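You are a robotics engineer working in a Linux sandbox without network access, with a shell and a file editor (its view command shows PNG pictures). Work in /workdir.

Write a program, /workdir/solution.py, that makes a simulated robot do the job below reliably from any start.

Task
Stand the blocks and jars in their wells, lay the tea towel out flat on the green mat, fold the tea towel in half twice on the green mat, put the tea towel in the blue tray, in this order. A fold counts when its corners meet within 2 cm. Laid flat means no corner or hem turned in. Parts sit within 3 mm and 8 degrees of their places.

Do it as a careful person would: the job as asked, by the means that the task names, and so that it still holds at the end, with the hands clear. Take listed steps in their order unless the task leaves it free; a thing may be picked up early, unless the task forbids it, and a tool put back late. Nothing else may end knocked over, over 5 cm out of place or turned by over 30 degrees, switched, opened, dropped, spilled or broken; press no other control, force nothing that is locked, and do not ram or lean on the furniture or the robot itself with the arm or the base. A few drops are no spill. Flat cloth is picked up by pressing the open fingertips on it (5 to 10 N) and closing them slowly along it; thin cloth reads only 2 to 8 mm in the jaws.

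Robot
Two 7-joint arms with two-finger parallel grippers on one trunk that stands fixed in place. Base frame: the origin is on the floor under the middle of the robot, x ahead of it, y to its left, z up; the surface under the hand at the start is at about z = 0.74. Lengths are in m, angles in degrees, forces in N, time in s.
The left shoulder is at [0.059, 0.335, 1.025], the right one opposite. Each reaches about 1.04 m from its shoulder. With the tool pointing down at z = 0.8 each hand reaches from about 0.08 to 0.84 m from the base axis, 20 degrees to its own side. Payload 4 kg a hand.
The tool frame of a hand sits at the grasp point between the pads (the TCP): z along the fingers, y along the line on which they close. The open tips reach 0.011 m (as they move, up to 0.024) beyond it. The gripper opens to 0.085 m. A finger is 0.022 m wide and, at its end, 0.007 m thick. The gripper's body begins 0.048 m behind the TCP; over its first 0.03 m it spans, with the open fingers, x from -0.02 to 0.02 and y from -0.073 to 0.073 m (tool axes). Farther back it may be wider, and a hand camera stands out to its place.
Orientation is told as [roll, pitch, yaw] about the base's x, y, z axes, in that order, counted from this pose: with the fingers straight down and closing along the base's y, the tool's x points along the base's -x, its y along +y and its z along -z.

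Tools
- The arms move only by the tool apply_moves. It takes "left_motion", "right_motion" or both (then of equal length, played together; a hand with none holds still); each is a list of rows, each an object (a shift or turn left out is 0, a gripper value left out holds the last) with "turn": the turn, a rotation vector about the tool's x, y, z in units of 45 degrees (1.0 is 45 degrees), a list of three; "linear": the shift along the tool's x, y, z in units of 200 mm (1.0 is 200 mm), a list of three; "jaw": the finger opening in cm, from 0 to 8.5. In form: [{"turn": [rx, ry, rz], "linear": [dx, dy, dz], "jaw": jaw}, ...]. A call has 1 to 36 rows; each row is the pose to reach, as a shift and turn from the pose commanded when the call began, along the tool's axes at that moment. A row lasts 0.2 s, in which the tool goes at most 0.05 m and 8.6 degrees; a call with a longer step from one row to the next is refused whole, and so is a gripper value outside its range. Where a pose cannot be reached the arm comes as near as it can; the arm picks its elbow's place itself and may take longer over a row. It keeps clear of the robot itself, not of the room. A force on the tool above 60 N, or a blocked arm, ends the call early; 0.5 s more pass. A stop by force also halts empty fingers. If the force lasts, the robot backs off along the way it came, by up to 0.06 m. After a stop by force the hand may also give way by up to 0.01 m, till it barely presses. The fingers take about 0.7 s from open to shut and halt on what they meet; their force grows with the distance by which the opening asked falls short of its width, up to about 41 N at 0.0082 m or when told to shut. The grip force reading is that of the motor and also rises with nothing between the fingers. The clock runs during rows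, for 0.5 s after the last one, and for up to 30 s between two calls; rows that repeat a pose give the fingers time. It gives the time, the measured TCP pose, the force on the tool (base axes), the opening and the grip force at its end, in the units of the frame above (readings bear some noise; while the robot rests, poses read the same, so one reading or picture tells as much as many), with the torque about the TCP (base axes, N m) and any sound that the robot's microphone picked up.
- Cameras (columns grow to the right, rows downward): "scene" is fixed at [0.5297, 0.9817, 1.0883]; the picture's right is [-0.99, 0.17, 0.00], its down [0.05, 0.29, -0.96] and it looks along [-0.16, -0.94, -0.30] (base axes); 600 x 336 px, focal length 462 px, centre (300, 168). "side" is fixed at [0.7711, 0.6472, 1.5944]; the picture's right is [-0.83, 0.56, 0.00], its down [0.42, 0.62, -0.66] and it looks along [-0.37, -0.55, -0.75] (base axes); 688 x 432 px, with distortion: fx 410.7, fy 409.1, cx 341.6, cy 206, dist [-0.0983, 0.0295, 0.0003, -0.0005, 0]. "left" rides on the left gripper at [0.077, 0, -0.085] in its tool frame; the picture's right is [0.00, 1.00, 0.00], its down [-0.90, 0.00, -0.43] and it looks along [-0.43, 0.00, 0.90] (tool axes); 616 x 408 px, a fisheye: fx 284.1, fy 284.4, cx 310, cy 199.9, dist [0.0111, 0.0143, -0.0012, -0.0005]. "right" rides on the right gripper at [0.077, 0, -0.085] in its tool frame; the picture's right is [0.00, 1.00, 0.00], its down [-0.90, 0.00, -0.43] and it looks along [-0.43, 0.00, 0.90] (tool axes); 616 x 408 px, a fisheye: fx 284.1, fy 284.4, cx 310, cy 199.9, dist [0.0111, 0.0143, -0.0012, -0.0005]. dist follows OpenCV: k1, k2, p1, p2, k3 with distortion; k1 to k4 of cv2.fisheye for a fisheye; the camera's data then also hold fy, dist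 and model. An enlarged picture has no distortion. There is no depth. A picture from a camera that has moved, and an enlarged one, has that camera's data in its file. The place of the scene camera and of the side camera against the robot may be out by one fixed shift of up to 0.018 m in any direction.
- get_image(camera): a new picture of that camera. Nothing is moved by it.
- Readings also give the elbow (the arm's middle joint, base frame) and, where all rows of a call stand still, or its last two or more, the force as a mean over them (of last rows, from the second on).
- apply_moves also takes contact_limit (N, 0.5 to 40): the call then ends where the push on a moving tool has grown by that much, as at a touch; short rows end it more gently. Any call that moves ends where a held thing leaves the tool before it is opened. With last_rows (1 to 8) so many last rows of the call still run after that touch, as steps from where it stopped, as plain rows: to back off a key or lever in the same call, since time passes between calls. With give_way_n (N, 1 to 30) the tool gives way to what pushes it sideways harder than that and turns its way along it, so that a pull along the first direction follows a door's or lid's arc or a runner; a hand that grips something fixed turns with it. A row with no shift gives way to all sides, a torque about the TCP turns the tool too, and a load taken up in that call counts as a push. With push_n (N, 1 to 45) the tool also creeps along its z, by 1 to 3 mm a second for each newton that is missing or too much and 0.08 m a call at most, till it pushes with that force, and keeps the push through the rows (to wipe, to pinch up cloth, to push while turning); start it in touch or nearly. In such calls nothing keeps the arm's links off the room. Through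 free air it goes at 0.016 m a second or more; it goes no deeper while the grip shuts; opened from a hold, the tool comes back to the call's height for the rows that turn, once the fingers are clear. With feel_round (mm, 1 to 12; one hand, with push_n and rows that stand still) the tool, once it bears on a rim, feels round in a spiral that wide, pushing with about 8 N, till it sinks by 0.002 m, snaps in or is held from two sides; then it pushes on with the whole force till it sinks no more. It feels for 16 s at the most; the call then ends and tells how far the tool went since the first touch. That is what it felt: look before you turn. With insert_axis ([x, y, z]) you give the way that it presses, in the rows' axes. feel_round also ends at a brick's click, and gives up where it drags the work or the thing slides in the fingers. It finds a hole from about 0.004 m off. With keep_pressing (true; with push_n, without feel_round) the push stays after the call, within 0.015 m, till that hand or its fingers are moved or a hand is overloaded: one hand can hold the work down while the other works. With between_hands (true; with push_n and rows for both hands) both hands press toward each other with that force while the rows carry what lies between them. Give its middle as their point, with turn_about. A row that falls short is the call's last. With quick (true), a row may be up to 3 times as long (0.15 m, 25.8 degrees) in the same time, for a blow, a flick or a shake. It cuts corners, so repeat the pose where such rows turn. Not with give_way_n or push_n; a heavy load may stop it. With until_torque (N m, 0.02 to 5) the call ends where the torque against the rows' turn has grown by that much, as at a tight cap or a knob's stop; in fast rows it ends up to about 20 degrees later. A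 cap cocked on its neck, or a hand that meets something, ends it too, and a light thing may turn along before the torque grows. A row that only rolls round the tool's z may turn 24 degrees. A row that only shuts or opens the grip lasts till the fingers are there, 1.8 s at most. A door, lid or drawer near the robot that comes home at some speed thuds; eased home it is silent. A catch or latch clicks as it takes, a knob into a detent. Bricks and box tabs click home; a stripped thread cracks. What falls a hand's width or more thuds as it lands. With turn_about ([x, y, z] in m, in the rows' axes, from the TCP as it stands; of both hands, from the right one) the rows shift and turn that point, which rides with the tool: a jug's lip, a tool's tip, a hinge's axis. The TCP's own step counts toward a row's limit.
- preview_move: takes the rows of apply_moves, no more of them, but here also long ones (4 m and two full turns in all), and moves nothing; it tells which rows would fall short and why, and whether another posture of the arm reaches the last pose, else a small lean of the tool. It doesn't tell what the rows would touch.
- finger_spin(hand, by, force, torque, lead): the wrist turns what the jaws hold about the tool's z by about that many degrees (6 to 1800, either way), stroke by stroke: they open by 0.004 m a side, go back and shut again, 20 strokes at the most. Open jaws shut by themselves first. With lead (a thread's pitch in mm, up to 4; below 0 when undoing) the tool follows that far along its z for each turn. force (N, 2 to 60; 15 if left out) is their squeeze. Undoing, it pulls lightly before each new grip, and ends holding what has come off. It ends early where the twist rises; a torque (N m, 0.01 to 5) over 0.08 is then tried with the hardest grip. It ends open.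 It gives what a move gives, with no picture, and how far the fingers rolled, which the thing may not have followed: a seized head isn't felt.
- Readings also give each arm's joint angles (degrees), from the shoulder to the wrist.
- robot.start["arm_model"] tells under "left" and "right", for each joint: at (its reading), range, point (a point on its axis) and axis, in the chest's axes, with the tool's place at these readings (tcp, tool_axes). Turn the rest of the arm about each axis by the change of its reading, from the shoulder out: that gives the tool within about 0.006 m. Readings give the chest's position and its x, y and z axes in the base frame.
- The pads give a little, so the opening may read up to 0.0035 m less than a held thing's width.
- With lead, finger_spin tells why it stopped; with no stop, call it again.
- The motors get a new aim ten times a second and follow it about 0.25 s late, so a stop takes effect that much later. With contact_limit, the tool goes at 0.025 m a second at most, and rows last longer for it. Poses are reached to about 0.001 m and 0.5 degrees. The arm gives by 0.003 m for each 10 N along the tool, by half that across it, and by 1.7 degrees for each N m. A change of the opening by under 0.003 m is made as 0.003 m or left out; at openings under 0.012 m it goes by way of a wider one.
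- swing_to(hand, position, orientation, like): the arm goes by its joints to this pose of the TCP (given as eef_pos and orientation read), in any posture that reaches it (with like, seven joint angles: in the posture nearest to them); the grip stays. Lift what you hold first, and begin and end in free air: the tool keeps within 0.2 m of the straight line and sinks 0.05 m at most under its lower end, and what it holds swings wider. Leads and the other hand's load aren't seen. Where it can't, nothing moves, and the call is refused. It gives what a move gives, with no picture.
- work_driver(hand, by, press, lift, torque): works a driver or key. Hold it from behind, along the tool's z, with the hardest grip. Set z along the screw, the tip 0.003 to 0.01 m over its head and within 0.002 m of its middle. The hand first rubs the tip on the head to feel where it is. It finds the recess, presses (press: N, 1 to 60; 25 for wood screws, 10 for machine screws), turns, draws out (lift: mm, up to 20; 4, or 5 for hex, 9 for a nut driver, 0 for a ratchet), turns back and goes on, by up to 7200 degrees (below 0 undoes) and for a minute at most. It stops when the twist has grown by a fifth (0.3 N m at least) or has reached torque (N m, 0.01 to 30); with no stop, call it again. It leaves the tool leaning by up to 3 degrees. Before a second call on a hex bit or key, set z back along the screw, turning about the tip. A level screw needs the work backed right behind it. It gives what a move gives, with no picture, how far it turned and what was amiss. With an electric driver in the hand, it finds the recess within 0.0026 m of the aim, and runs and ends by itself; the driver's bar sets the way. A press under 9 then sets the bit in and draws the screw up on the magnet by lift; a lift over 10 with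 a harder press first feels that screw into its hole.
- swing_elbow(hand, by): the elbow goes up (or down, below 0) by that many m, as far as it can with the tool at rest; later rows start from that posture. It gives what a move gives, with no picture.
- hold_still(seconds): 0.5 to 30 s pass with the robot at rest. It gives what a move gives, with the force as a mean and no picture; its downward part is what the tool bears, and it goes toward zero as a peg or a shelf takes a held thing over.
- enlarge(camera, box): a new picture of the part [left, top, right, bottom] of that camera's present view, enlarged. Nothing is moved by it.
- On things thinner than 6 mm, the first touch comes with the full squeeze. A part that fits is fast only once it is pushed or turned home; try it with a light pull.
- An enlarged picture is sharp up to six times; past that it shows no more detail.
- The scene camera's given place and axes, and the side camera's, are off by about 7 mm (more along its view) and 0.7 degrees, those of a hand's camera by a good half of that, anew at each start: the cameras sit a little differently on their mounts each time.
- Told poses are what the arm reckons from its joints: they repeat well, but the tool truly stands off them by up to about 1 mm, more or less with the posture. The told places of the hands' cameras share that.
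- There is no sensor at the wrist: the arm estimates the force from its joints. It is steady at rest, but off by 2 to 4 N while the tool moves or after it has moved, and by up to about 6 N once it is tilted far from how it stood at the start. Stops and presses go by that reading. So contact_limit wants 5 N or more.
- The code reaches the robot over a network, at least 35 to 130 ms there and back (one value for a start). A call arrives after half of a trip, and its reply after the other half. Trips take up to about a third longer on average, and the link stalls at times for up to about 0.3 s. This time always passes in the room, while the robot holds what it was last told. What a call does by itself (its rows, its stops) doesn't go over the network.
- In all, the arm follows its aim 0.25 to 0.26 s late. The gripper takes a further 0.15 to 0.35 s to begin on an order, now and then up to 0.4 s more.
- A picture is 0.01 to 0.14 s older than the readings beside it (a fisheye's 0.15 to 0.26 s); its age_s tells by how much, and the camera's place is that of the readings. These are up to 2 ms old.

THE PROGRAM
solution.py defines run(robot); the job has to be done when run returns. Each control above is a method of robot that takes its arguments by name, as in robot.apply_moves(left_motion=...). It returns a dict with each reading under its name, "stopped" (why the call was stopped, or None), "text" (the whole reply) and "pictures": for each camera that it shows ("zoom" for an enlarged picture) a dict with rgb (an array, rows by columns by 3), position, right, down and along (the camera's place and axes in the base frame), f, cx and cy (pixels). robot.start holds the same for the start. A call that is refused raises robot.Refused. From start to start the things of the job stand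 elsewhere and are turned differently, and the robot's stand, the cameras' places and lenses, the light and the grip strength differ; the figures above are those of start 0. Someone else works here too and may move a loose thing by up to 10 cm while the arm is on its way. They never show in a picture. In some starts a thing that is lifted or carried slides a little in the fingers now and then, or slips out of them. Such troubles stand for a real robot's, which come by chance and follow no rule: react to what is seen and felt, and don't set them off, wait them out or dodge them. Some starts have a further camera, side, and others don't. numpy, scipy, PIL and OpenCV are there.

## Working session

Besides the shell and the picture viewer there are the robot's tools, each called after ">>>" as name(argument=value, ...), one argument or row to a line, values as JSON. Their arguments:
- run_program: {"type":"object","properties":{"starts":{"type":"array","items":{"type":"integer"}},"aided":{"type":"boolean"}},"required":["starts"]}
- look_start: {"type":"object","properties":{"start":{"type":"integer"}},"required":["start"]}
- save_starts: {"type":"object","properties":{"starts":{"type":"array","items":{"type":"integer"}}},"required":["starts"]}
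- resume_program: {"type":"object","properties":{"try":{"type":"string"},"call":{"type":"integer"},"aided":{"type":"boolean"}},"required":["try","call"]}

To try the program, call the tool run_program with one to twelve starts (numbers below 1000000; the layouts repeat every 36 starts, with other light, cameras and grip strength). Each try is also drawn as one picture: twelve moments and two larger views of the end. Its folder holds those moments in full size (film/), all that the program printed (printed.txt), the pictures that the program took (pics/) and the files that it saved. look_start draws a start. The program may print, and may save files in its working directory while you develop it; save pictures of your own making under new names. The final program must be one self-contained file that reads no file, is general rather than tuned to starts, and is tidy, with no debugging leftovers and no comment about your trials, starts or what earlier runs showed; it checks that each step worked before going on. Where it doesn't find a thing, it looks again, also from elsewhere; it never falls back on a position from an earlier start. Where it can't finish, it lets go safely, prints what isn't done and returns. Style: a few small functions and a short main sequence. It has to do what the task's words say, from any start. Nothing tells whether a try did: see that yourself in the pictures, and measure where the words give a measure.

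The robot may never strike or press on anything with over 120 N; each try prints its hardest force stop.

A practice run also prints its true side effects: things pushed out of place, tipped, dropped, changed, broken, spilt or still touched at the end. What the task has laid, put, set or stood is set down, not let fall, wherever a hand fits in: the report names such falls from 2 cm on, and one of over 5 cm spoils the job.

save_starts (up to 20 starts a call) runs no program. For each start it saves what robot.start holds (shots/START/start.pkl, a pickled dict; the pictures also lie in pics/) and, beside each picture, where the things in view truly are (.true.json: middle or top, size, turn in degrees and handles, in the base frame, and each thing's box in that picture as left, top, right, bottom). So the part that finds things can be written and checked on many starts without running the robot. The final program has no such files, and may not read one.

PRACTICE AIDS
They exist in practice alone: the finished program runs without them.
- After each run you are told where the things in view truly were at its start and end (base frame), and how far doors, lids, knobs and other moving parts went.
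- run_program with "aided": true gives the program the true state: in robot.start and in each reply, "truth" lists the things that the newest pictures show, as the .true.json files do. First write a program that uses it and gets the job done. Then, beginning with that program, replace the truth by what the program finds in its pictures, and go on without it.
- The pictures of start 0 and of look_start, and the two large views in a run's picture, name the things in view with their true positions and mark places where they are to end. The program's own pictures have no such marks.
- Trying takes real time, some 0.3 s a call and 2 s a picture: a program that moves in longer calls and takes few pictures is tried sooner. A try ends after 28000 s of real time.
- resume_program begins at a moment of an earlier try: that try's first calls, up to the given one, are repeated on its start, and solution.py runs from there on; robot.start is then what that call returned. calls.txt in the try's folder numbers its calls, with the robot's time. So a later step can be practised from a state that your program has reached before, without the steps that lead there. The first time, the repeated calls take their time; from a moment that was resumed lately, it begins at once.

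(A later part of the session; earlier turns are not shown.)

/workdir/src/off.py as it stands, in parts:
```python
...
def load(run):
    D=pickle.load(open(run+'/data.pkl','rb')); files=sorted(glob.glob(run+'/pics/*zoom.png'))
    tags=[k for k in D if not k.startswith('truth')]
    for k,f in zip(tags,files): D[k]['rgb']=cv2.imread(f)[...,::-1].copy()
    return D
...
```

```bash
cd /workdir && cat src/towel.py
```

```text
# ---------------------------------------------------------------- seeing the towel

TOWEL_LONG, TOWEL_SHORT = 0.46, 0.32
STRIPE_INSET = 0.019


@dataclass
class Tip:
    """A point of the towel's outline. At a true corner `hem` runs along the striped hem and `side` down the other."""
    place: np.ndarray
    hem: np.ndarray
    side: np.ndarray
    likeness: float

    @property
    def is_corner(self):
        return self.likeness > 0.75


class Towel:
    """The towel as seen from above."""

    def __init__(self, view, mat):
        self.top = top = TopView(view, mat.middle, (0.60, 0.80))
        rgb = cv2.GaussianBlur(top.rgb, (0, 0), 0.8)
        red, blue = tints(rgb)
        local = mat.local(top.xy)
        on_table = (local[..., 0] > -MAT_SIZE[0] / 2 - 0.02) & (local[..., 1] < MAT_SIZE[1] / 2 + 0.005)
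        self.orange = (red > 0.75) & (blue < -0.1) & on_table
        pale = (red > 0.22) & (blue > 0) & (rgb[..., 1] > 10) & on_table
        self.mask = ndimage.binary_fill_holes(largest(opened(~opened(~(pale | self.orange), 5), 5)))
        self.area = self.mask.sum() * 1e-6
        if self.area < 0.008:
            raise Trouble("the towel is not in view")
        self.orange &= self.mask
        self.dark = self.mask & (rgb[..., 1] < 0.5 * np.median(rgb[self.mask, 1]))
        self.rim = top.place(outline(self.mask))
        self.middle = top.xy[self.mask].mean(0)
        self.tips = list(self.find_tips())
        self.corners = [tip for tip in self.tips if tip.is_corner]

    def find_tips(self):
        run = np.concatenate([[0], np.cumsum(np.linalg.norm(np.diff(self.rim, axis=0), axis=1))])
        rim = np.column_stack([np.interp(np.arange(0, run[-1], 0.001), run, self.rim[:, k]) for k in (0, 1)])
        rim = ndimage.gaussian_filter1d(rim, 1.0, axis=0, mode="wrap")
        on, back = (np.roll(rim, -steps, axis=0) - rim for steps in (22, -22))
        angle = np.degrees(np.arctan2(on[:, 1] * back[:, 0] - on[:, 0] * back[:, 1], (on * back).sum(1))) % 360
        for i in np.flatnonzero((angle == ndimage.minimum_filter1d(angle, 35, mode="wrap")) & (angle < 125)):
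            sides = [unit(rim[(i + 30 * way) % len(rim)] - rim[(i + 6 * way) % len(rim)]) for way in (1, -1)]
            options = [Tip(rim[i], hem, side, self.corner_likeness(rim[i], hem, side))
                       for hem, side in (sides, sides[::-1])]
            yield max(options, key=lambda tip: tip.likeness)

    def corner_likeness(self, place, hem, side):
        """Near 1 for a right angle with the stripe in its place along `hem`, more if the corner's pumpkin shows."""
        def orange(along, inward):
            return self.top.read(self.orange, place + along[:, None, None] * hem + inward[:, None] * side)
        along = np.linspace(0.005, 0.035, 11)
        stripe = orange(along, STRIPE_INSET + np.linspace(-0.004, 0.004, 9)).max(1).mean()
        stray = orange(along, np.array([0.006, 0.033])).mean()
        pumpkin = orange(np.linspace(0.05, 0.075, 6), np.linspace(0.06, 0.085, 6)).mean()
        return stripe - stray - 2 * max(abs(hem @ side) - 0.25, 0) + 0.3 * min(pumpkin, 0.5)

    def motifs(self):
        """The middles of the printed pumpkins and bats."""
        labels, _ = ndimage.label(ndimage.binary_fill_holes(self.orange | self.dark))
        spots = [self.top.xy[box][labels[box] == i + 1] for i, box in enumerate(ndimage.find_objects(labels))]
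        return np.array([spot.mean(0) for spot in spots if len(spot) > 120 and np.ptp(spot, axis=0).max() < 0.05
                         and np.linalg.eigvalsh(np.cov(spot.T))[0] > 0.0026 ** 2])

    def frame(self):
        """The middle of the smallest rectangle round the towel and the direction of its side nearest to y."""
        middle, _, angle = cv2.minAreaRect(np.float32(self.rim * 1000))
        return np.array(middle) / 1000, direction(wrap(angle, 90) + 90)

    def edge(self, start, way):
        """Where the cloth ends, going from a point on it."""
        line = start + np.arange(0, 0.5, 0.0005)[:, None] * way
        return line[np.argmax(self.top.read(self.mask, line) < 0.5)]

    def long_hems(self):
        """Pairs of tips that look like the two ends of a striped hem, the most convincing first."""
        found = []
        for corner in self.corners:
            for tip in self.tips:
                chord = tip.place - corner.place
                if not 0.33 < np.linalg.norm(chord) < TOWEL_LONG + 0.035 or unit(chord) @ corner.hem < 0.88:
                    continue
                inward = left_of(unit(chord)) * np.sign(left_of(chord) @ corner.side)
                band = np.linspace(corner.place, tip.place, 40)[:, None] + np.linspace(-0.02, 0.05, 36)[:, None] * inward
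                stripe = self.top.read(self.orange, band).max(1).mean()
                if not (tip.is_corner and tip.hem @ unit(chord) < -0.8 and tip.side @ inward > 0):
                    tip = Tip(tip.place, -unit(chord), inward, 0.0)
                found.append((stripe + 0.5 * tip.is_corner + 3 * min(np.linalg.norm(chord), 0.45), corner, tip))
        return [pair for _, *pair in sorted(found, key=lambda entry: -entry[0])]

    def true_hems(self):
        return [(a, b) for a, b in self.long_hems() if b.is_corner and a.place[1] > b.place[1]]

    def is_open(self):
        """All four corners and the whole print show, and no hem is turned in."""
        hems = self.true_hems()
        if len(hems) != 2 or len(self.corners) != 4 or len(self.motifs()) != 15:
            return False
        width = min(np.linalg.norm(a.place - b.place) for a, b in zip(*hems))
        length = min(np.linalg.norm(a.place - b.place) for a, b in hems)
        return self.area > 0.94 * TOWEL_LONG * TOWEL_SHORT and width > TOWEL_SHORT - 0.025 and length > 0.40


# ---------------------------------------------------------------- handling the towel

PARKED = {"left": Pose(np.array([0.40, 0.55, 0.97]), -180.0), "right": Pose(np.array([0.40, -0.40, 0.97]), -180.0)}
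TOUCH_Z = 0.762
PINCH = 0.05


@dataclass
class Pinch:
    """Fingers set down `width` apart about `middle`; while they close along `way` the hand shifts by `shift`."""
    middle: np.ndarray
    way: np.ndarray
    yaw: float = -180.0
    shift: float = 0.0
    width: float = PINCH


def corner_pinch(tip):
    return Pinch(tip.place + (PINCH / 2 + 0.006) * tip.hem + 0.011 * tip.side, tip.hem, shift=PINCH / 2)


def tip_pinch(place, inward):
    return Pinch(place + (PINCH / 2 + 0.006) * inward, inward, shift=PINCH / 2)


class TowelWork:
    def __init__(self, arms, eye, mat):
        self.arms, self.eye, self.mat = arms, eye, mat

    def park(self, hand):
        if np.linalg.norm(self.arms.pose(hand).pos - PARKED[hand].pos) > 0.02:
            self.arms.travel(hand, PARKED[hand])

    def survey(self):
        self.park("right")
        towel = Towel(self.eye.look(at(self.mat.middle, TABLE_Z), self.mat.turn - 180, 0.40, 38, 11), self.mat)
        dbg_towel(self, towel)
        return towel

    def touch_down(self, pinches):
        """Sets the fingertips on the cloth."""
        poses = {}
        for hand, pinch in pinches.items():
            yaw = easy_yaw(hand, pinch.middle, heading(pinch.way) + 90, near=pinch.yaw)
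            pose = Pose(at(pinch.middle, TOUCH_Z + 0.004 * (pinch.width < 0.04)), yaw, jaw=pinch.width)
            pose = reachable(hand, pose, left_of(pinch.way))
            poses[hand] = pose.moved(-0.02 * at(pose.axes[:2, 2], 0) + 0.0001 * np.linalg.norm(pose.lean) * UP)
        for hand in sorted(poses, key=lambda hand: hand != "left"):
            self.arms.travel(hand, reachable(hand, poses[hand].moved(0.06 * UP)))
        self.arms.go({hand: pose.moved(0.01 * UP) for hand, pose in poses.items()})
        self.arms.move(poses, step=0.005)

    def work_fingers(self, pinches, shares, push):
        """Closes or spreads the fingertips along the cloth; a share is the opening as a part of the pinch's width."""
        paths = {}
        for hand, pinch in pinches.items():
            here = self.arms.pose(hand)
            paths[hand] = [here.moved(at(pinch.way, 0) * pinch.shift * (shares[0] - share), jaw=pinch.width * share)
                           for share in shares]
        self.arms.play(paths, push_n=push)

    def pinch(self, pinches):
        self.touch_down(pinches)
        self.work_fingers(pinches, (1, 1, 0.66, 0.33, 0), 7)
        self.check_hold(pinches)

    def check_hold(self, hands):
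        for hand in hands:
            if self.arms.width(hand) < 0.0009:
                raise Trouble(f"the {hand} hand has no cloth")

    def rise(self, height, hands=HANDS):
        self.arms.go({hand: reachable(hand, self.arms.pose(hand).moved(height * UP)) for hand in hands}, step=0.035)

    def release(self, hands=HANDS):
        self.arms.set_jaws({hand: 0.035 for hand in hands})
        self.rise(0.06, hands)

    def carry(self, middles, line, span=None, step=0.03, **options):
        """Takes both hands through the given middle points, `span` apart along `line` (from right to left)."""
        poses = {hand: self.arms.pose(hand) for hand in HANDS}
        between = poses["left"].pos - poses["right"].pos
        half, turned = at(line, 0) * (span or np.linalg.norm(between)) / 2, wrap(heading(line) - heading(between))
        paths = {hand: [reachable(hand, Pose(middle + side * half, poses[hand].yaw + turned)) for middle in middles]
                 for hand, side in (("left", 1), ("right", -1))}
        self.arms.go(paths, step=step, **options)
        self.check_hold(HANDS)

    def drape(self, end, way, line, hang, lead, span=None):
        """Lets what hangs from both hands trail onto the table, the hands going along `way` to `end`."""
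        top = TOUCH_Z + hang + 0.03
        self.carry([at(end - way * (hang + lead), top)], line, span)
        self.arms.rest()
        dbg_truth(self, 'hang')
        self.carry([at(end - way * (hang + lead - 0.09), top - 0.05), at(end - way * 0.035, TOUCH_Z + 0.028),
                    at(end, TOUCH_Z + 0.007)], line, span, step=0.02)

    def pull_out(self, towel):
        """Hangs the heap from a corner, takes the opposite corner too and lays it down spread between them."""
        tip = max(towel.tips, key=lambda tip: tip.likeness - 0.5 * tip.place[1])
        self.park("left")
        self.pinch({"right": corner_pinch(tip) if tip.is_corner else tip_pinch(tip.place, unit(tip.hem + tip.side))})
        ahead = min(0.5 - self.mat.middle[0], 0.04) * 0.6
        yaw = easy_yaw("right", self.mat.middle, heading(self.mat.left) + 90, near=self.arms.pose("right").yaw)
        stations = ((0.02, 1.00), (0.08, 1.30), (-0.02, 1.22), (-0.21, 0.96))
        self.rise(0.1, ["right"])
        self.arms.go({"right": [reachable("right", Pose(at(self.mat.place(ahead, left), z), yaw)) for left, z in stations]},
                     step=0.035)
        self.check_hold(["right"])
        towel = Towel(self.eye.look(at(self.mat.place(ahead, 0.12), TABLE_Z), self.mat.turn - 180, 0.30, 30), self.mat)
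        dbg_towel(self, towel)
        tail = towel.rim[np.argmax(np.linalg.norm(towel.rim - self.arms.pose("right").pos[:2], axis=1))]
        nearby = towel.mask & (np.linalg.norm(towel.top.xy - tail, axis=2) < 0.06)
        self.pinch({"left": tip_pinch(tail, unit(towel.top.xy[nearby].mean(0) - tail))})
        way = self.mat.ahead * (1 if self.mat.middle[0] > 0.5 else -1)
        end = self.mat.middle + 0.13 * way
        self.rise(0.12, ["left"])
        self.arms.go({hand: reachable(hand, Pose(at(self.mat.place(0, left), 1.05), easy_yaw(
            hand, self.mat.middle, heading(self.mat.left) + 90, near=self.arms.pose(hand).yaw)))
            for hand, left in (("left", 0.19), ("right", -0.19))}, step=0.035)
        self.drape(end, way, self.mat.left, 0.27, 0.03, 0.45)
        self.release()

    def lay_by_hem(self, ends):
        """Lifts the towel by the ends of a long hem and lays it out on the mat, that hem leading."""
        ends = dict(zip(HANDS, sorted(ends, key=lambda tip: -tip.place @ self.mat.left)))
        pinches = {hand: corner_pinch(tip) for hand, tip in ends.items()}
        between = ends["left"].place - ends["right"].place
        way = self.mat.ahead * np.sign(left_of(between) @ (ends["left"].side + ends["right"].side))
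        self.pinch(pinches)
        self.rise(0.08)
        self.drape(self.mat.middle + way * (TOWEL_SHORT / 2 - 0.011), way, self.mat.left, 0.29, 0.04, 0.335)
        inward = {"left": -self.mat.left, "right": self.mat.left}
        self.work_fingers({hand: replace(pinches[hand], way=inward[hand]) for hand in HANDS}, (0, 0.33, 0.66, 1), 4)
        self.rise(0.06)

    def smooth(self, ends):
        """Strokes a hem outward at both ends, which draws its ripples out."""
        ends = dict(zip(HANDS, sorted(ends, key=lambda tip: -tip.place @ self.mat.left)))
        strokes = {hand: Pinch(tip.place + 0.04 * tip.hem + 0.013 * tip.side, tip.hem, shift=0.045, width=0.0)
                   for hand, tip in ends.items()}
        self.touch_down(strokes)
        self.work_fingers(strokes, (0, 0, *np.linspace(0.125, 1, 8)), 4)
        self.rise(0.06)

    def flatten(self):
        for _ in range(8):
            towel = self.survey()
            if towel.is_open():
                break
            try:
                hems = towel.long_hems()
                if hems and towel.area > 0.06:
                    self.lay_by_hem(hems[0])
                else:
                    self.pull_out(towel)
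            except Trouble as e:
                log('TROUBLE', e)
                raise
        for hem in towel.true_hems():
            if np.linalg.norm(hem[0].place - hem[1].place) < TOWEL_LONG - 0.01:
                self.smooth(hem)
        return self.survey()

    def fold_across(self, towel):
        """Pinches both long hems at their middles, lifts the towel so that it hangs double and lays it down."""
        middle, lengthwise = towel.frame()
        motifs = towel.motifs()
        column = motifs[np.argsort(np.abs((motifs - middle) @ lengthwise))[:3]]
        near, centre, far = column[np.argsort(column @ self.mat.ahead)]
        pinches = {}
        for hand, motif in (("left", far), ("right", near)):
            outward = unit(motif - centre)
            pinches[hand] = Pinch(towel.edge(motif, outward) - 0.015 * outward, left_of(unit(far - near)))
        log('fold1 aims',pinches['left'].middle,pinches['right'].middle)
        self.pinch(pinches)
        self.rise(0.25)
        way = self.mat.left * (1 if self.mat.middle[1] < 0.1 else -1)
        halfway = self.mat.place(-0.005, np.clip(0.05 - self.mat.middle[1], -0.01, 0.04))
        self.drape(halfway + 0.15 * way, way, self.mat.ahead, 0.21, 0.09)
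        self.release()

    def fold_again(self, towel):
        middle, line = towel.frame()
        across = left_of(line)
        pinches = {}
        for hand, outward, yaw in (("left", line, -90), ("right", -line, -270)):
            spot = towel.edge(middle, outward) - 0.018 * outward
            pinches[hand] = Pinch((towel.edge(spot, across) + towel.edge(spot, -across)) / 2, across, yaw, width=0.055)
        log('fold2 aims',pinches['left'].middle,pinches['right'].middle,towel.motifs())
        self.pinch(pinches)
        self.rise(0.17)
        end = self.mat.place(-0.11, np.clip(-self.mat.middle[1], -0.05, 0.05))
        self.drape(end, -self.mat.ahead, self.mat.left, 0.14, 0.09)
        self.release()

    def find_tray(self):
        self.park("right")
        spot = self.mat.place(-0.05, -0.33)
        for _ in range(4):
            top = TopView(self.eye.look(at(spot, 0.77), -90, 0.36, 38, 25), spot, (0.7, 0.7), 0.77)
            red, blue = tints(cv2.GaussianBlur(top.rgb, (0, 0), 1.0))
            patch = largest(opened((blue > 0.27) & (red < 0.25) & (top.rgb[..., 2] > 50), 5))
            if patch.sum() < 3000:
                spot = spot - 0.12 * self.mat.left
                continue
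            middle, size, angle = cv2.minAreaRect(np.float32(top.place(outline(patch)) * 1000))
            spot = np.array(middle) / 1000
            log('TRAY',spot,size,angle)
            if min(size) > 195 and max(size) > 260:
                return spot, direction(wrap(angle + 90 * (size[1] > size[0]) - 90, 180) + 90)
        raise Trouble("the blue tray was not found")

    def into_tray(self):
        tray, line = self.find_tray()
        towel = self.survey()
        middle, along = towel.frame()
        inward = -left_of(along)
        pinches = {}
        for hand, outward, yaw in (("left", along, -90), ("right", -along, -270)):
            spot = towel.edge(towel.edge(middle, outward) - 0.02 * outward, -inward)
            pinches[hand] = Pinch(spot + VAR['inset'] * inward, inward, yaw, width=0.05)
        self.pinch(pinches)
        dbg_truth(self,'tray pinch')
        self.rise(0.17)
        way = left_of(line)
        self.drape(tray + 0.055 * way, way, line, 0.125, 0.09)
        dbg_truth(self,'tray laid')
        self.work_fingers(pinches, (0, 0.33, 0.66, 1), 4)
        self.rise(0.08)
        self.park("right")
        self.eye.look(at(tray, TABLE_Z), -90, 0.33, 30, 25)
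        dbg_truth(self,'end')
```

```bash
cd /workdir && cat src/dev.py src/e4.py src/off.py tl.sh last.sh mont.py
```

```text
# ======== dev only
import time, pickle, os, sys
def log(*a):
    with open('log.txt','a') as f: print(*[np.round(x,4).tolist() if isinstance(x,np.ndarray) else (round(x,4) if isinstance(x,float) else x) for x in a], file=f)
class Spy:
    def __init__(s, robot): s._r=robot; s.start=robot.start; s.Refused=robot.Refused; s.n=0
    def __getattr__(s, name):
        def f(**kw):
            t=time.time(); s.n+=1
            try: out=getattr(s._r,name)(**kw)
            except s.Refused as e:
                log('#',s.n,name,'REFUSED',e); raise
            extra=[l[:150] for l in out['text'].split('\n') if 'short' in l or 'sound' in l or 'felt' in l]
            hs=[h for h in HANDS if h+'_motion' in kw or kw.get('hand')==h]
            st=' | '.join('%s %s %s F%s w%.4f g%.0f e%s'%(h[0],out[h+'_eef_pos'],out[h+'_orientation'],out[h+'_ft_force'],out[h+'_width'],out[h+'_grip_force'],np.round(out[h+'_elbow'],2).tolist()) for h in hs).replace(', ',' ')
            log('#',s.n,name if name!='apply_moves' else 'mv','%.0fs'%(time.time()-t),out.get('time_s') or '',st,(out.get('stopped') or '')[:70],extra or '')
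            s.last=out
            return out
        return f
def start_arms(robot):
    a=Arms(Spy(robot))
    if 'left_eef_pos' not in robot.start or robot.start['time_s']>0:
        a.rest()
        for h,s in (('left',-1),('right',1)):
            az=heading(a.pose(h).pos[:2]-SHOULDER[h][:2]); a.yaw[h]=az-180+s*(-1)*0+ (a.reading[h+'_joint angles'][6]*s)
    return a
def truth_towel(a, cam='side'):
    o=a.robot.get_image(camera=cam)
    t=[t for t in o['truth'] if t['name']=='tea towel'][0]
    log('TOWEL',t['own_corners'],t['lies_open'],t['top_z']); return np.array(t['own_corners'])
def dbg_truth(w, tag=''):
    if 'truth' not in w.arms.robot.start: return
    o=w.arms.robot.get_image(camera='side' if 'side' in w.arms.robot.start['pictures'] else 'scene')
    for t in o.get('truth',[]):
        if t['name']=='tea towel': log('TOWEL',tag,str((np.array(t['own_corners'])*1000).round().astype(int).tolist()).replace(', ',' '),t['lies_open'],t['top_z'])
def draw_towel(t):
    im=np.clip(t.top.rgb,0,255).astype(np.uint8)[...,::-1].copy(); px=lambda p: tuple(((p-t.top.corner)*1000).round().astype(int).tolist())
    cv2.polylines(im,[((t.rim-t.top.corner)*1000).round().astype(np.int32)],True,(255,0,255),1)
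    for k in t.tips:
        cv2.circle(im,px(k.place),6,(0,0,255) if k.is_corner else (255,0,0),2); cv2.line(im,px(k.place),px(k.place+0.03*k.hem),(0,255,255),1)
    for a,b in t.long_hems()[:1]: cv2.line(im,px(a.place),px(b.place),(255,255,0),1)
    return im.transpose(1,0,2)[::-1,::-1][60:-60,50:-80].copy()
def dbg_towel(w,t):
    n=w.arms.robot.n; cv2.imwrite('t%03d.jpg'%n,draw_towel(t))
    log('SEE',n,'area %.2f'%(t.area/TOWEL_LONG/TOWEL_SHORT),'tips',[round(float(k.likeness),2) for k in t.tips],'motifs',len(t.motifs()),'open',t.is_open())
    for x in w.arms.robot.last.get('truth',[]):
        if x['name']=='tea towel': log('TOWEL',str((np.array(x['own_corners'])*1000).round().astype(int).tolist()).replace(', ',' '),x['lies_open'],x['top_z'])
START=int(os.getcwd().split('start')[-1]); VAR={'inset':0.029 if START%2 else 0.017}
def run(robot):
    arms=start_arms(robot); eye=Eye(arms); arms.travel('right',PARKED['right']); mat=eye.calibrate()
    w=TowelWork(arms,eye,mat)
    try:
        t=w.flatten(); log('== FLAT'); w.fold_across(t); t=w.survey(); log('== FOLD1'); w.fold_again(t); w.survey(); log('== FOLD2'); w.into_tray()
    except Exception as e:
        import traceback; log(traceback.format_exc()[-600:])
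# offline helpers
import pickle,glob,json,sys,time,cv2,numpy as np
from mont import mont
np.set_printoptions(precision=4,suppress=True,linewidth=200)
def load(run):
    D=pickle.load(open(run+'/data.pkl','rb')); files=sorted(glob.glob(run+'/pics/*zoom.png'))
    tags=[k for k in D if not k.startswith('truth')]
    for k,f in zip(tags,files): D[k]['rgb']=cv2.imread(f)[...,::-1].copy()
    return D
def pic(f):
    d=json.load(open(f[:-4]+'.json')); d={k:np.array(v) if isinstance(v,list) else v for k,v in d.items()}; d['rgb']=cv2.imread(f)[...,::-1].copy(); return d
RUNS=sorted(r[:-9] for r in glob.glob('runs/01[34]_*/data.pkl'))
def bgr(x): return np.clip(x,0,255).astype(np.uint8)[...,::-1].copy()
def show(top): return bgr(top.rgb).transpose(1,0,2)[::-1,::-1].copy()   # x up, y left
def spx(top,xy):
    p=(np.asarray(xy)[:2]-top.corner)*1000; return (int(round(top.rgb.shape[0]-1-p[1])),int(round(top.rgb.shape[1]-1-p[0])))
def balanced(p,mount=np.zeros(6)):
    v=View(p); return View(p,mount,MAT_COLOUR/np.median(v.rgb[green_patch(v)],0))
#!/bin/bash
# towel logs of run number $1
cd /workdir; date
for R in runs/$1_*; do echo "--- $R"; grep -v "^#" $R/log.txt | grep -v "${2:-ZZZ}" | cut -c1-200; grep "short\|REFUSED\|force" $R/log.txt | sed 's/F\[[^]]*\]//g' | cut -c1-330; done
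cd /workdir; date; R=${R:-$(ls -d runs/* | tail -1)}; echo $R; cat $R/log.txt | grep -v "get_image\|enlarge" | sed "s,\(\.[0-9]\{3\}\)[0-9],\1,g" | cut -c1-230; python3 mont.py v/m.png ${2:-4} ${3:-500} $(ls $R/pics/*.png | tail -n $1 )
import sys, cv2, numpy as np
def mont(ims,n,fn,w=None):
    ims=[cv2.imread(i) if isinstance(i,str) else i for i in ims]
    ims=[cv2.cvtColor(i,cv2.COLOR_GRAY2BGR) if i.ndim==2 else i for i in ims]
    if w: ims=[cv2.resize(i,(w,int(i.shape[0]*w/i.shape[1])),interpolation=cv2.INTER_AREA) for i in ims]
    H=max(i.shape[0] for i in ims);W=max(i.shape[1] for i in ims)
    ims=[cv2.copyMakeBorder(i,0,H-i.shape[0],0,W-i.shape[1],0) for i in ims]
    while len(ims)%n: ims.append(np.zeros_like(ims[0]))
    cv2.imwrite(fn,np.vstack([np.hstack(ims[i:i+n]) for i in range(0,len(ims),n)]))
if __name__=='__main__':
    mont(sys.argv[4:],int(sys.argv[2]),sys.argv[1],int(sys.argv[3]))
```

```bash
cd /workdir && ls runs/ | tail -12 && ls runs/017_start*/*.jpg && python3 mont.py v/m.png 5 380 $(ls runs/017_start*/*.jpg | head -20)
```

```text
014_start16
014_start2
014_start21
014_start26
014_start29
014_start6
015_start0
016_start0
017_start0
017_start1
017_start2
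017_start21
runs/017_start0/t022.jpg
runs/017_start0/t032.jpg
runs/017_start0/t051.jpg
runs/017_start0/t061.jpg
runs/017_start1/t022.jpg
runs/017_start1/t032.jpg
runs/017_start1/t051.jpg
runs/017_start1/t071.jpg
runs/017_start1/t091.jpg
runs/017_start1/t111.jpg
runs/017_start2/t022.jpg
runs/017_start21/t022.jpg
```

View /workdir/v/m.png

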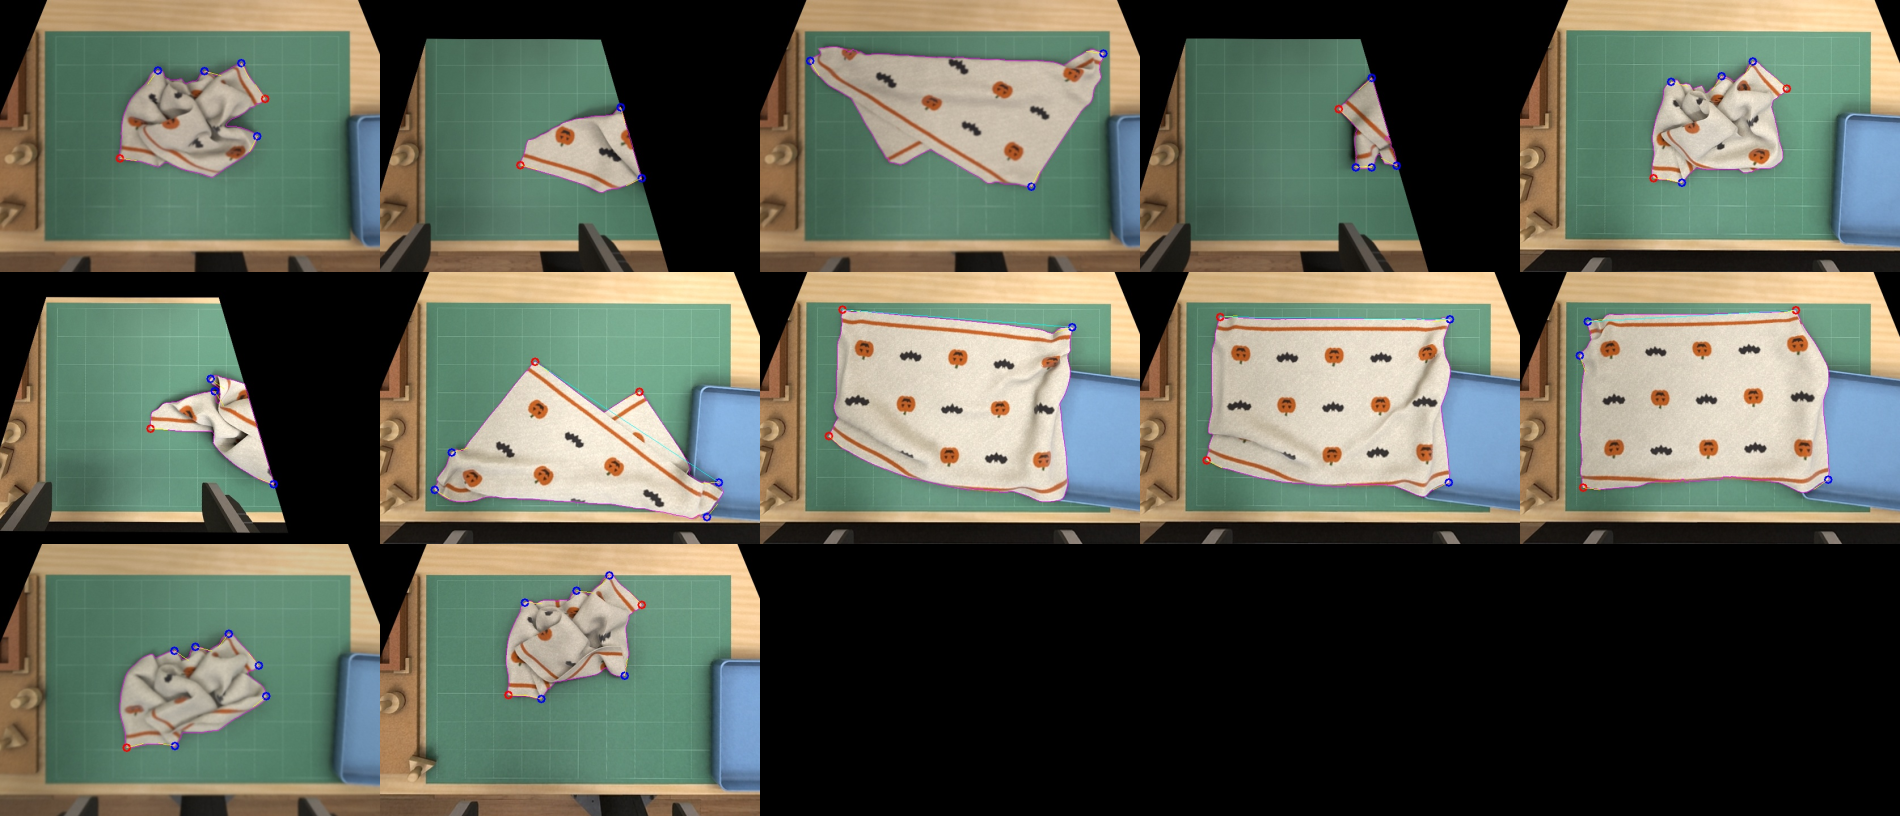

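View /workdir/start0/pics/000_side.png

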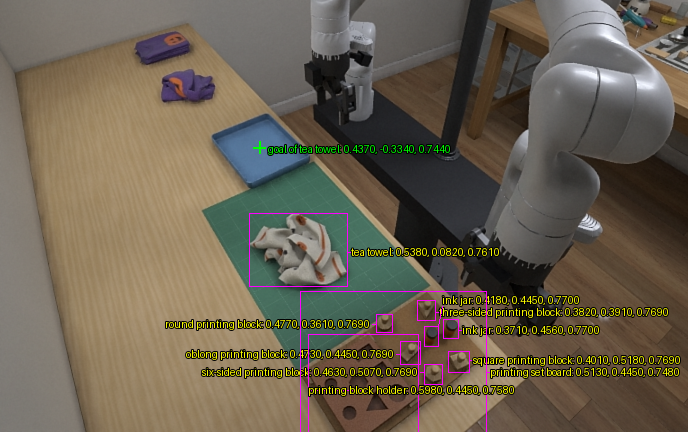

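```bash
cd /workdir && sed -n '1,200p' runs/017_start1/log.txt | grep "^#" | awk '{print $3,$4,$5}' | awk '{n[$1]++; s[$1]+=$2; last=$3?$3:last} END{for(k in n) print k,n[k],s[k]; print last}'; python3 - <<'E'
import json,glob
for s in range(36):
    f=glob.glob(f'shots/{s}/**/*scene.true.json',recursive=True) or glob.glob(f'shots/{s}/*.true.json')
    if s==0: print(f); 
    T={}
    for g in glob.glob(f'shots/{s}/**/*.true.json',recursive=True):
        d=json.load(open(g)); d=d if isinstance(d,list) else d.get('things',d)
        for t in d: T[t['name']]=t
    if s==0: print({k:list(v) for k,v in T.items() if 'towel' in k or 'board' in k or 'oblong' in k})
    b=T.get('printing set board'); tw=T.get('tea towel')
    print(s, b and [round(x,3) for x in (b.get('middle') or b.get('top'))], tw and tw.get('goal'), end=' | ')
E
```

```text
get_image 4 6
swing_to 30 136
mv 68 397
hold_still 4 17
enlarge 14 19
251.1
['shots/0/pics/000_scene.true.json']
{'oblong printing block': ['name', 'centre', 'size', 'yaw', 'tilt', 'foot_top_z', 'box'], 'tea towel': ['name', 'centre', 'corners', 'top_z', 'own_corners', 'lies_open', 'box'], 'printing set board': ['name', 'centre', 'size', 'yaw', 'tilt', 'foot_top_z', 'box']}Traceback (most recent call last):
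  File "<stdin>", line 11, in <module>
TypeError: 'NoneType' object is not iterable
```

```bash
cd /workdir && python3 - <<'E'
import json,glob
for s in range(36):
    T={}
    for g in glob.glob(f'shots/{s}/pics/*.true.json'):
        d=json.load(open(g))
        for t in d: T[t['name']]=t
    if s==0: print(list(T))
    b=T.get('printing set board'); g=[v for k,v in T.items() if 'goal' in k or 'tray' in k]
    if b:
        mx,my=b['centre'][0]-0.01,b['centre'][1]-0.375
        gy=g and (g[0].get('centre') or g[0].get('goal') or list(g[0].values())[1])
        print(s,'%.3f %.3f'%(mx,my), gy and 'dx %.3f edge %.3f'%(gy[0]-mx,gy[1]+0.14-my), end=' | ')
E
```

```text
Traceback (most recent call last):
  File "<stdin>", line 6, in <module>
TypeError: string indices must be integers, not 'str'
```

```bash
cd /workdir && ls shots/0/pics; head -c 600 shots/0/pics/000_side.true.json; python3 - <<'E'
import json,glob
for g in glob.glob('shots/0/pics/*.true.json'):
    d=json.load(open(g)); print(g,type(d), list(d) if isinstance(d,dict) else [t['name'] for t in d])
E
```

```text
000_left.json
000_left.png
000_left.true.json
000_right.json
000_right.png
000_right.true.json
000_scene.json
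000_scene.png
000_scene.true.json
000_side.json
000_side.png
000_side.true.json
{"time_s": 0.0, "things": [{"name": "round printing block", "centre": [0.477, 0.361, 0.769], "size": [0.034, 0.034, 0.04], "yaw": 76.0, "tilt": 0, "foot_top_z": [0.749, 0.789], "box": [376, 314, 392, 332]}, {"name": "square printing block", "centre": [0.401, 0.518, 0.769], "size": [0.03, 0.03, 0.04], "yaw": 77.0, "tilt": 0, "foot_top_z": [0.749, 0.789], "box": [448, 351, 469, 372]}, {"name": "oblong printing block", "centre": [0.473, 0.445, 0.769], "size": [0.02, 0.042, 0.04], "yaw": -82.0, "tilt": 0, "foot_top_z": [0.749, 0.789], "box": [400, 341, 420, 364]}, {"name": "three-sided printing blshots/0/pics/000_side.true.json <class 'dict'> ['time_s', 'things']
shots/0/pics/000_scene.true.json <class 'dict'> ['time_s', 'things']
shots/0/pics/000_right.true.json <class 'dict'> ['time_s', 'things']
shots/0/pics/000_left.true.json <class 'dict'> ['time_s', 'things']
```

```bash
cd /workdir && python3 - <<'E'
import json,glob
for s in range(36):
    T={}
    for g in glob.glob(f'shots/{s}/pics/*.true.json'):
        for t in json.load(open(g))['things']: T[t['name']]=t
    if s==0: print(list(T))
    b=T.get('printing set board'); g=[v for k,v in T.items() if 'goal' in k or 'tray' in k]
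    if b:
        mx,my=b['centre'][0]-0.01,b['centre'][1]-0.375
        gy=g and (g[0].get('centre') or list(g[0].values())[1])
        print(s,'%.3f %.3f'%(mx,my), gy and 'dx %.3f edge %.3f'%(gy[0]-mx,gy[1]+0.14-my), end=' | ')
E
```

```text
['round printing block', 'square printing block', 'oblong printing block', 'three-sided printing block', 'six-sided printing block', 'ink jar', 'tea towel', 'green mat', 'linen tray', 'printing set board', 'printing block holder']
0 0.503 0.070 dx -0.066 edge -0.264 | 1 0.403 0.120 dx -0.072 edge -0.202 | 2 0.553 0.020 dx -0.067 edge -0.240 | 3 0.403 0.070 dx -0.060 edge -0.261 | 4 0.403 0.020 dx -0.058 edge -0.222 | 5 0.453 0.070 dx -0.070 edge -0.263 | 6 0.503 0.120 dx -0.067 edge -0.322 | 7 0.503 0.120 dx -0.066 edge -0.288 | 8 0.553 0.070 dx -0.055 edge -0.295 | 9 0.403 0.120 dx -0.059 edge -0.207 | 10 0.553 0.070 dx -0.062 edge -0.286 | 11 0.503 0.120 dx -0.063 edge -0.279 | 12 0.453 0.120 dx -0.071 edge -0.304 | 13 0.503 0.120 dx -0.067 edge -0.273 | 14 0.503 0.020 dx -0.072 edge -0.264 | 15 0.553 0.020 dx -0.071 edge -0.266 | 16 0.503 0.170 dx -0.066 edge -0.310 | 17 0.403 0.120 dx -0.049 edge -0.208 | 18 0.503 0.070 dx -0.063 edge -0.287 | 19 0.503 0.070 dx -0.069 edge -0.236 | 20 0.553 0.170 dx -0.076 edge -0.298 | 21 0.603 0.170 dx -0.070 edge -0.231 | 22 0.603 0.020 dx -0.068 edge -0.314 | 23 0.403 0.120 dx -0.063 edge -0.279 | 24 0.453 0.020 dx -0.062 edge -0.258 | 25 0.503 0.070 dx -0.064 edge -0.244 | 26 0.553 0.170 dx -0.069 edge -0.259 | 27 0.453 0.120 dx -0.064 edge -0.263 | 28 0.453 0.170 dx -0.056 edge -0.306 | 29 0.553 0.120 dx -0.074 edge -0.312 | 30 0.453 0.070 dx -0.066 edge -0.238 | 31 0.503 0.020 dx -0.070 edge -0.288 | 32 0.503 0.120 dx -0.064 edge -0.207 | 33 0.503 0.020 dx -0.080 edge -0.268 | 34 0.503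 0.120 dx -0.066 edge -0.239 | 35 0.403 0.070 dx -0.066 edge -0.217 | 
```

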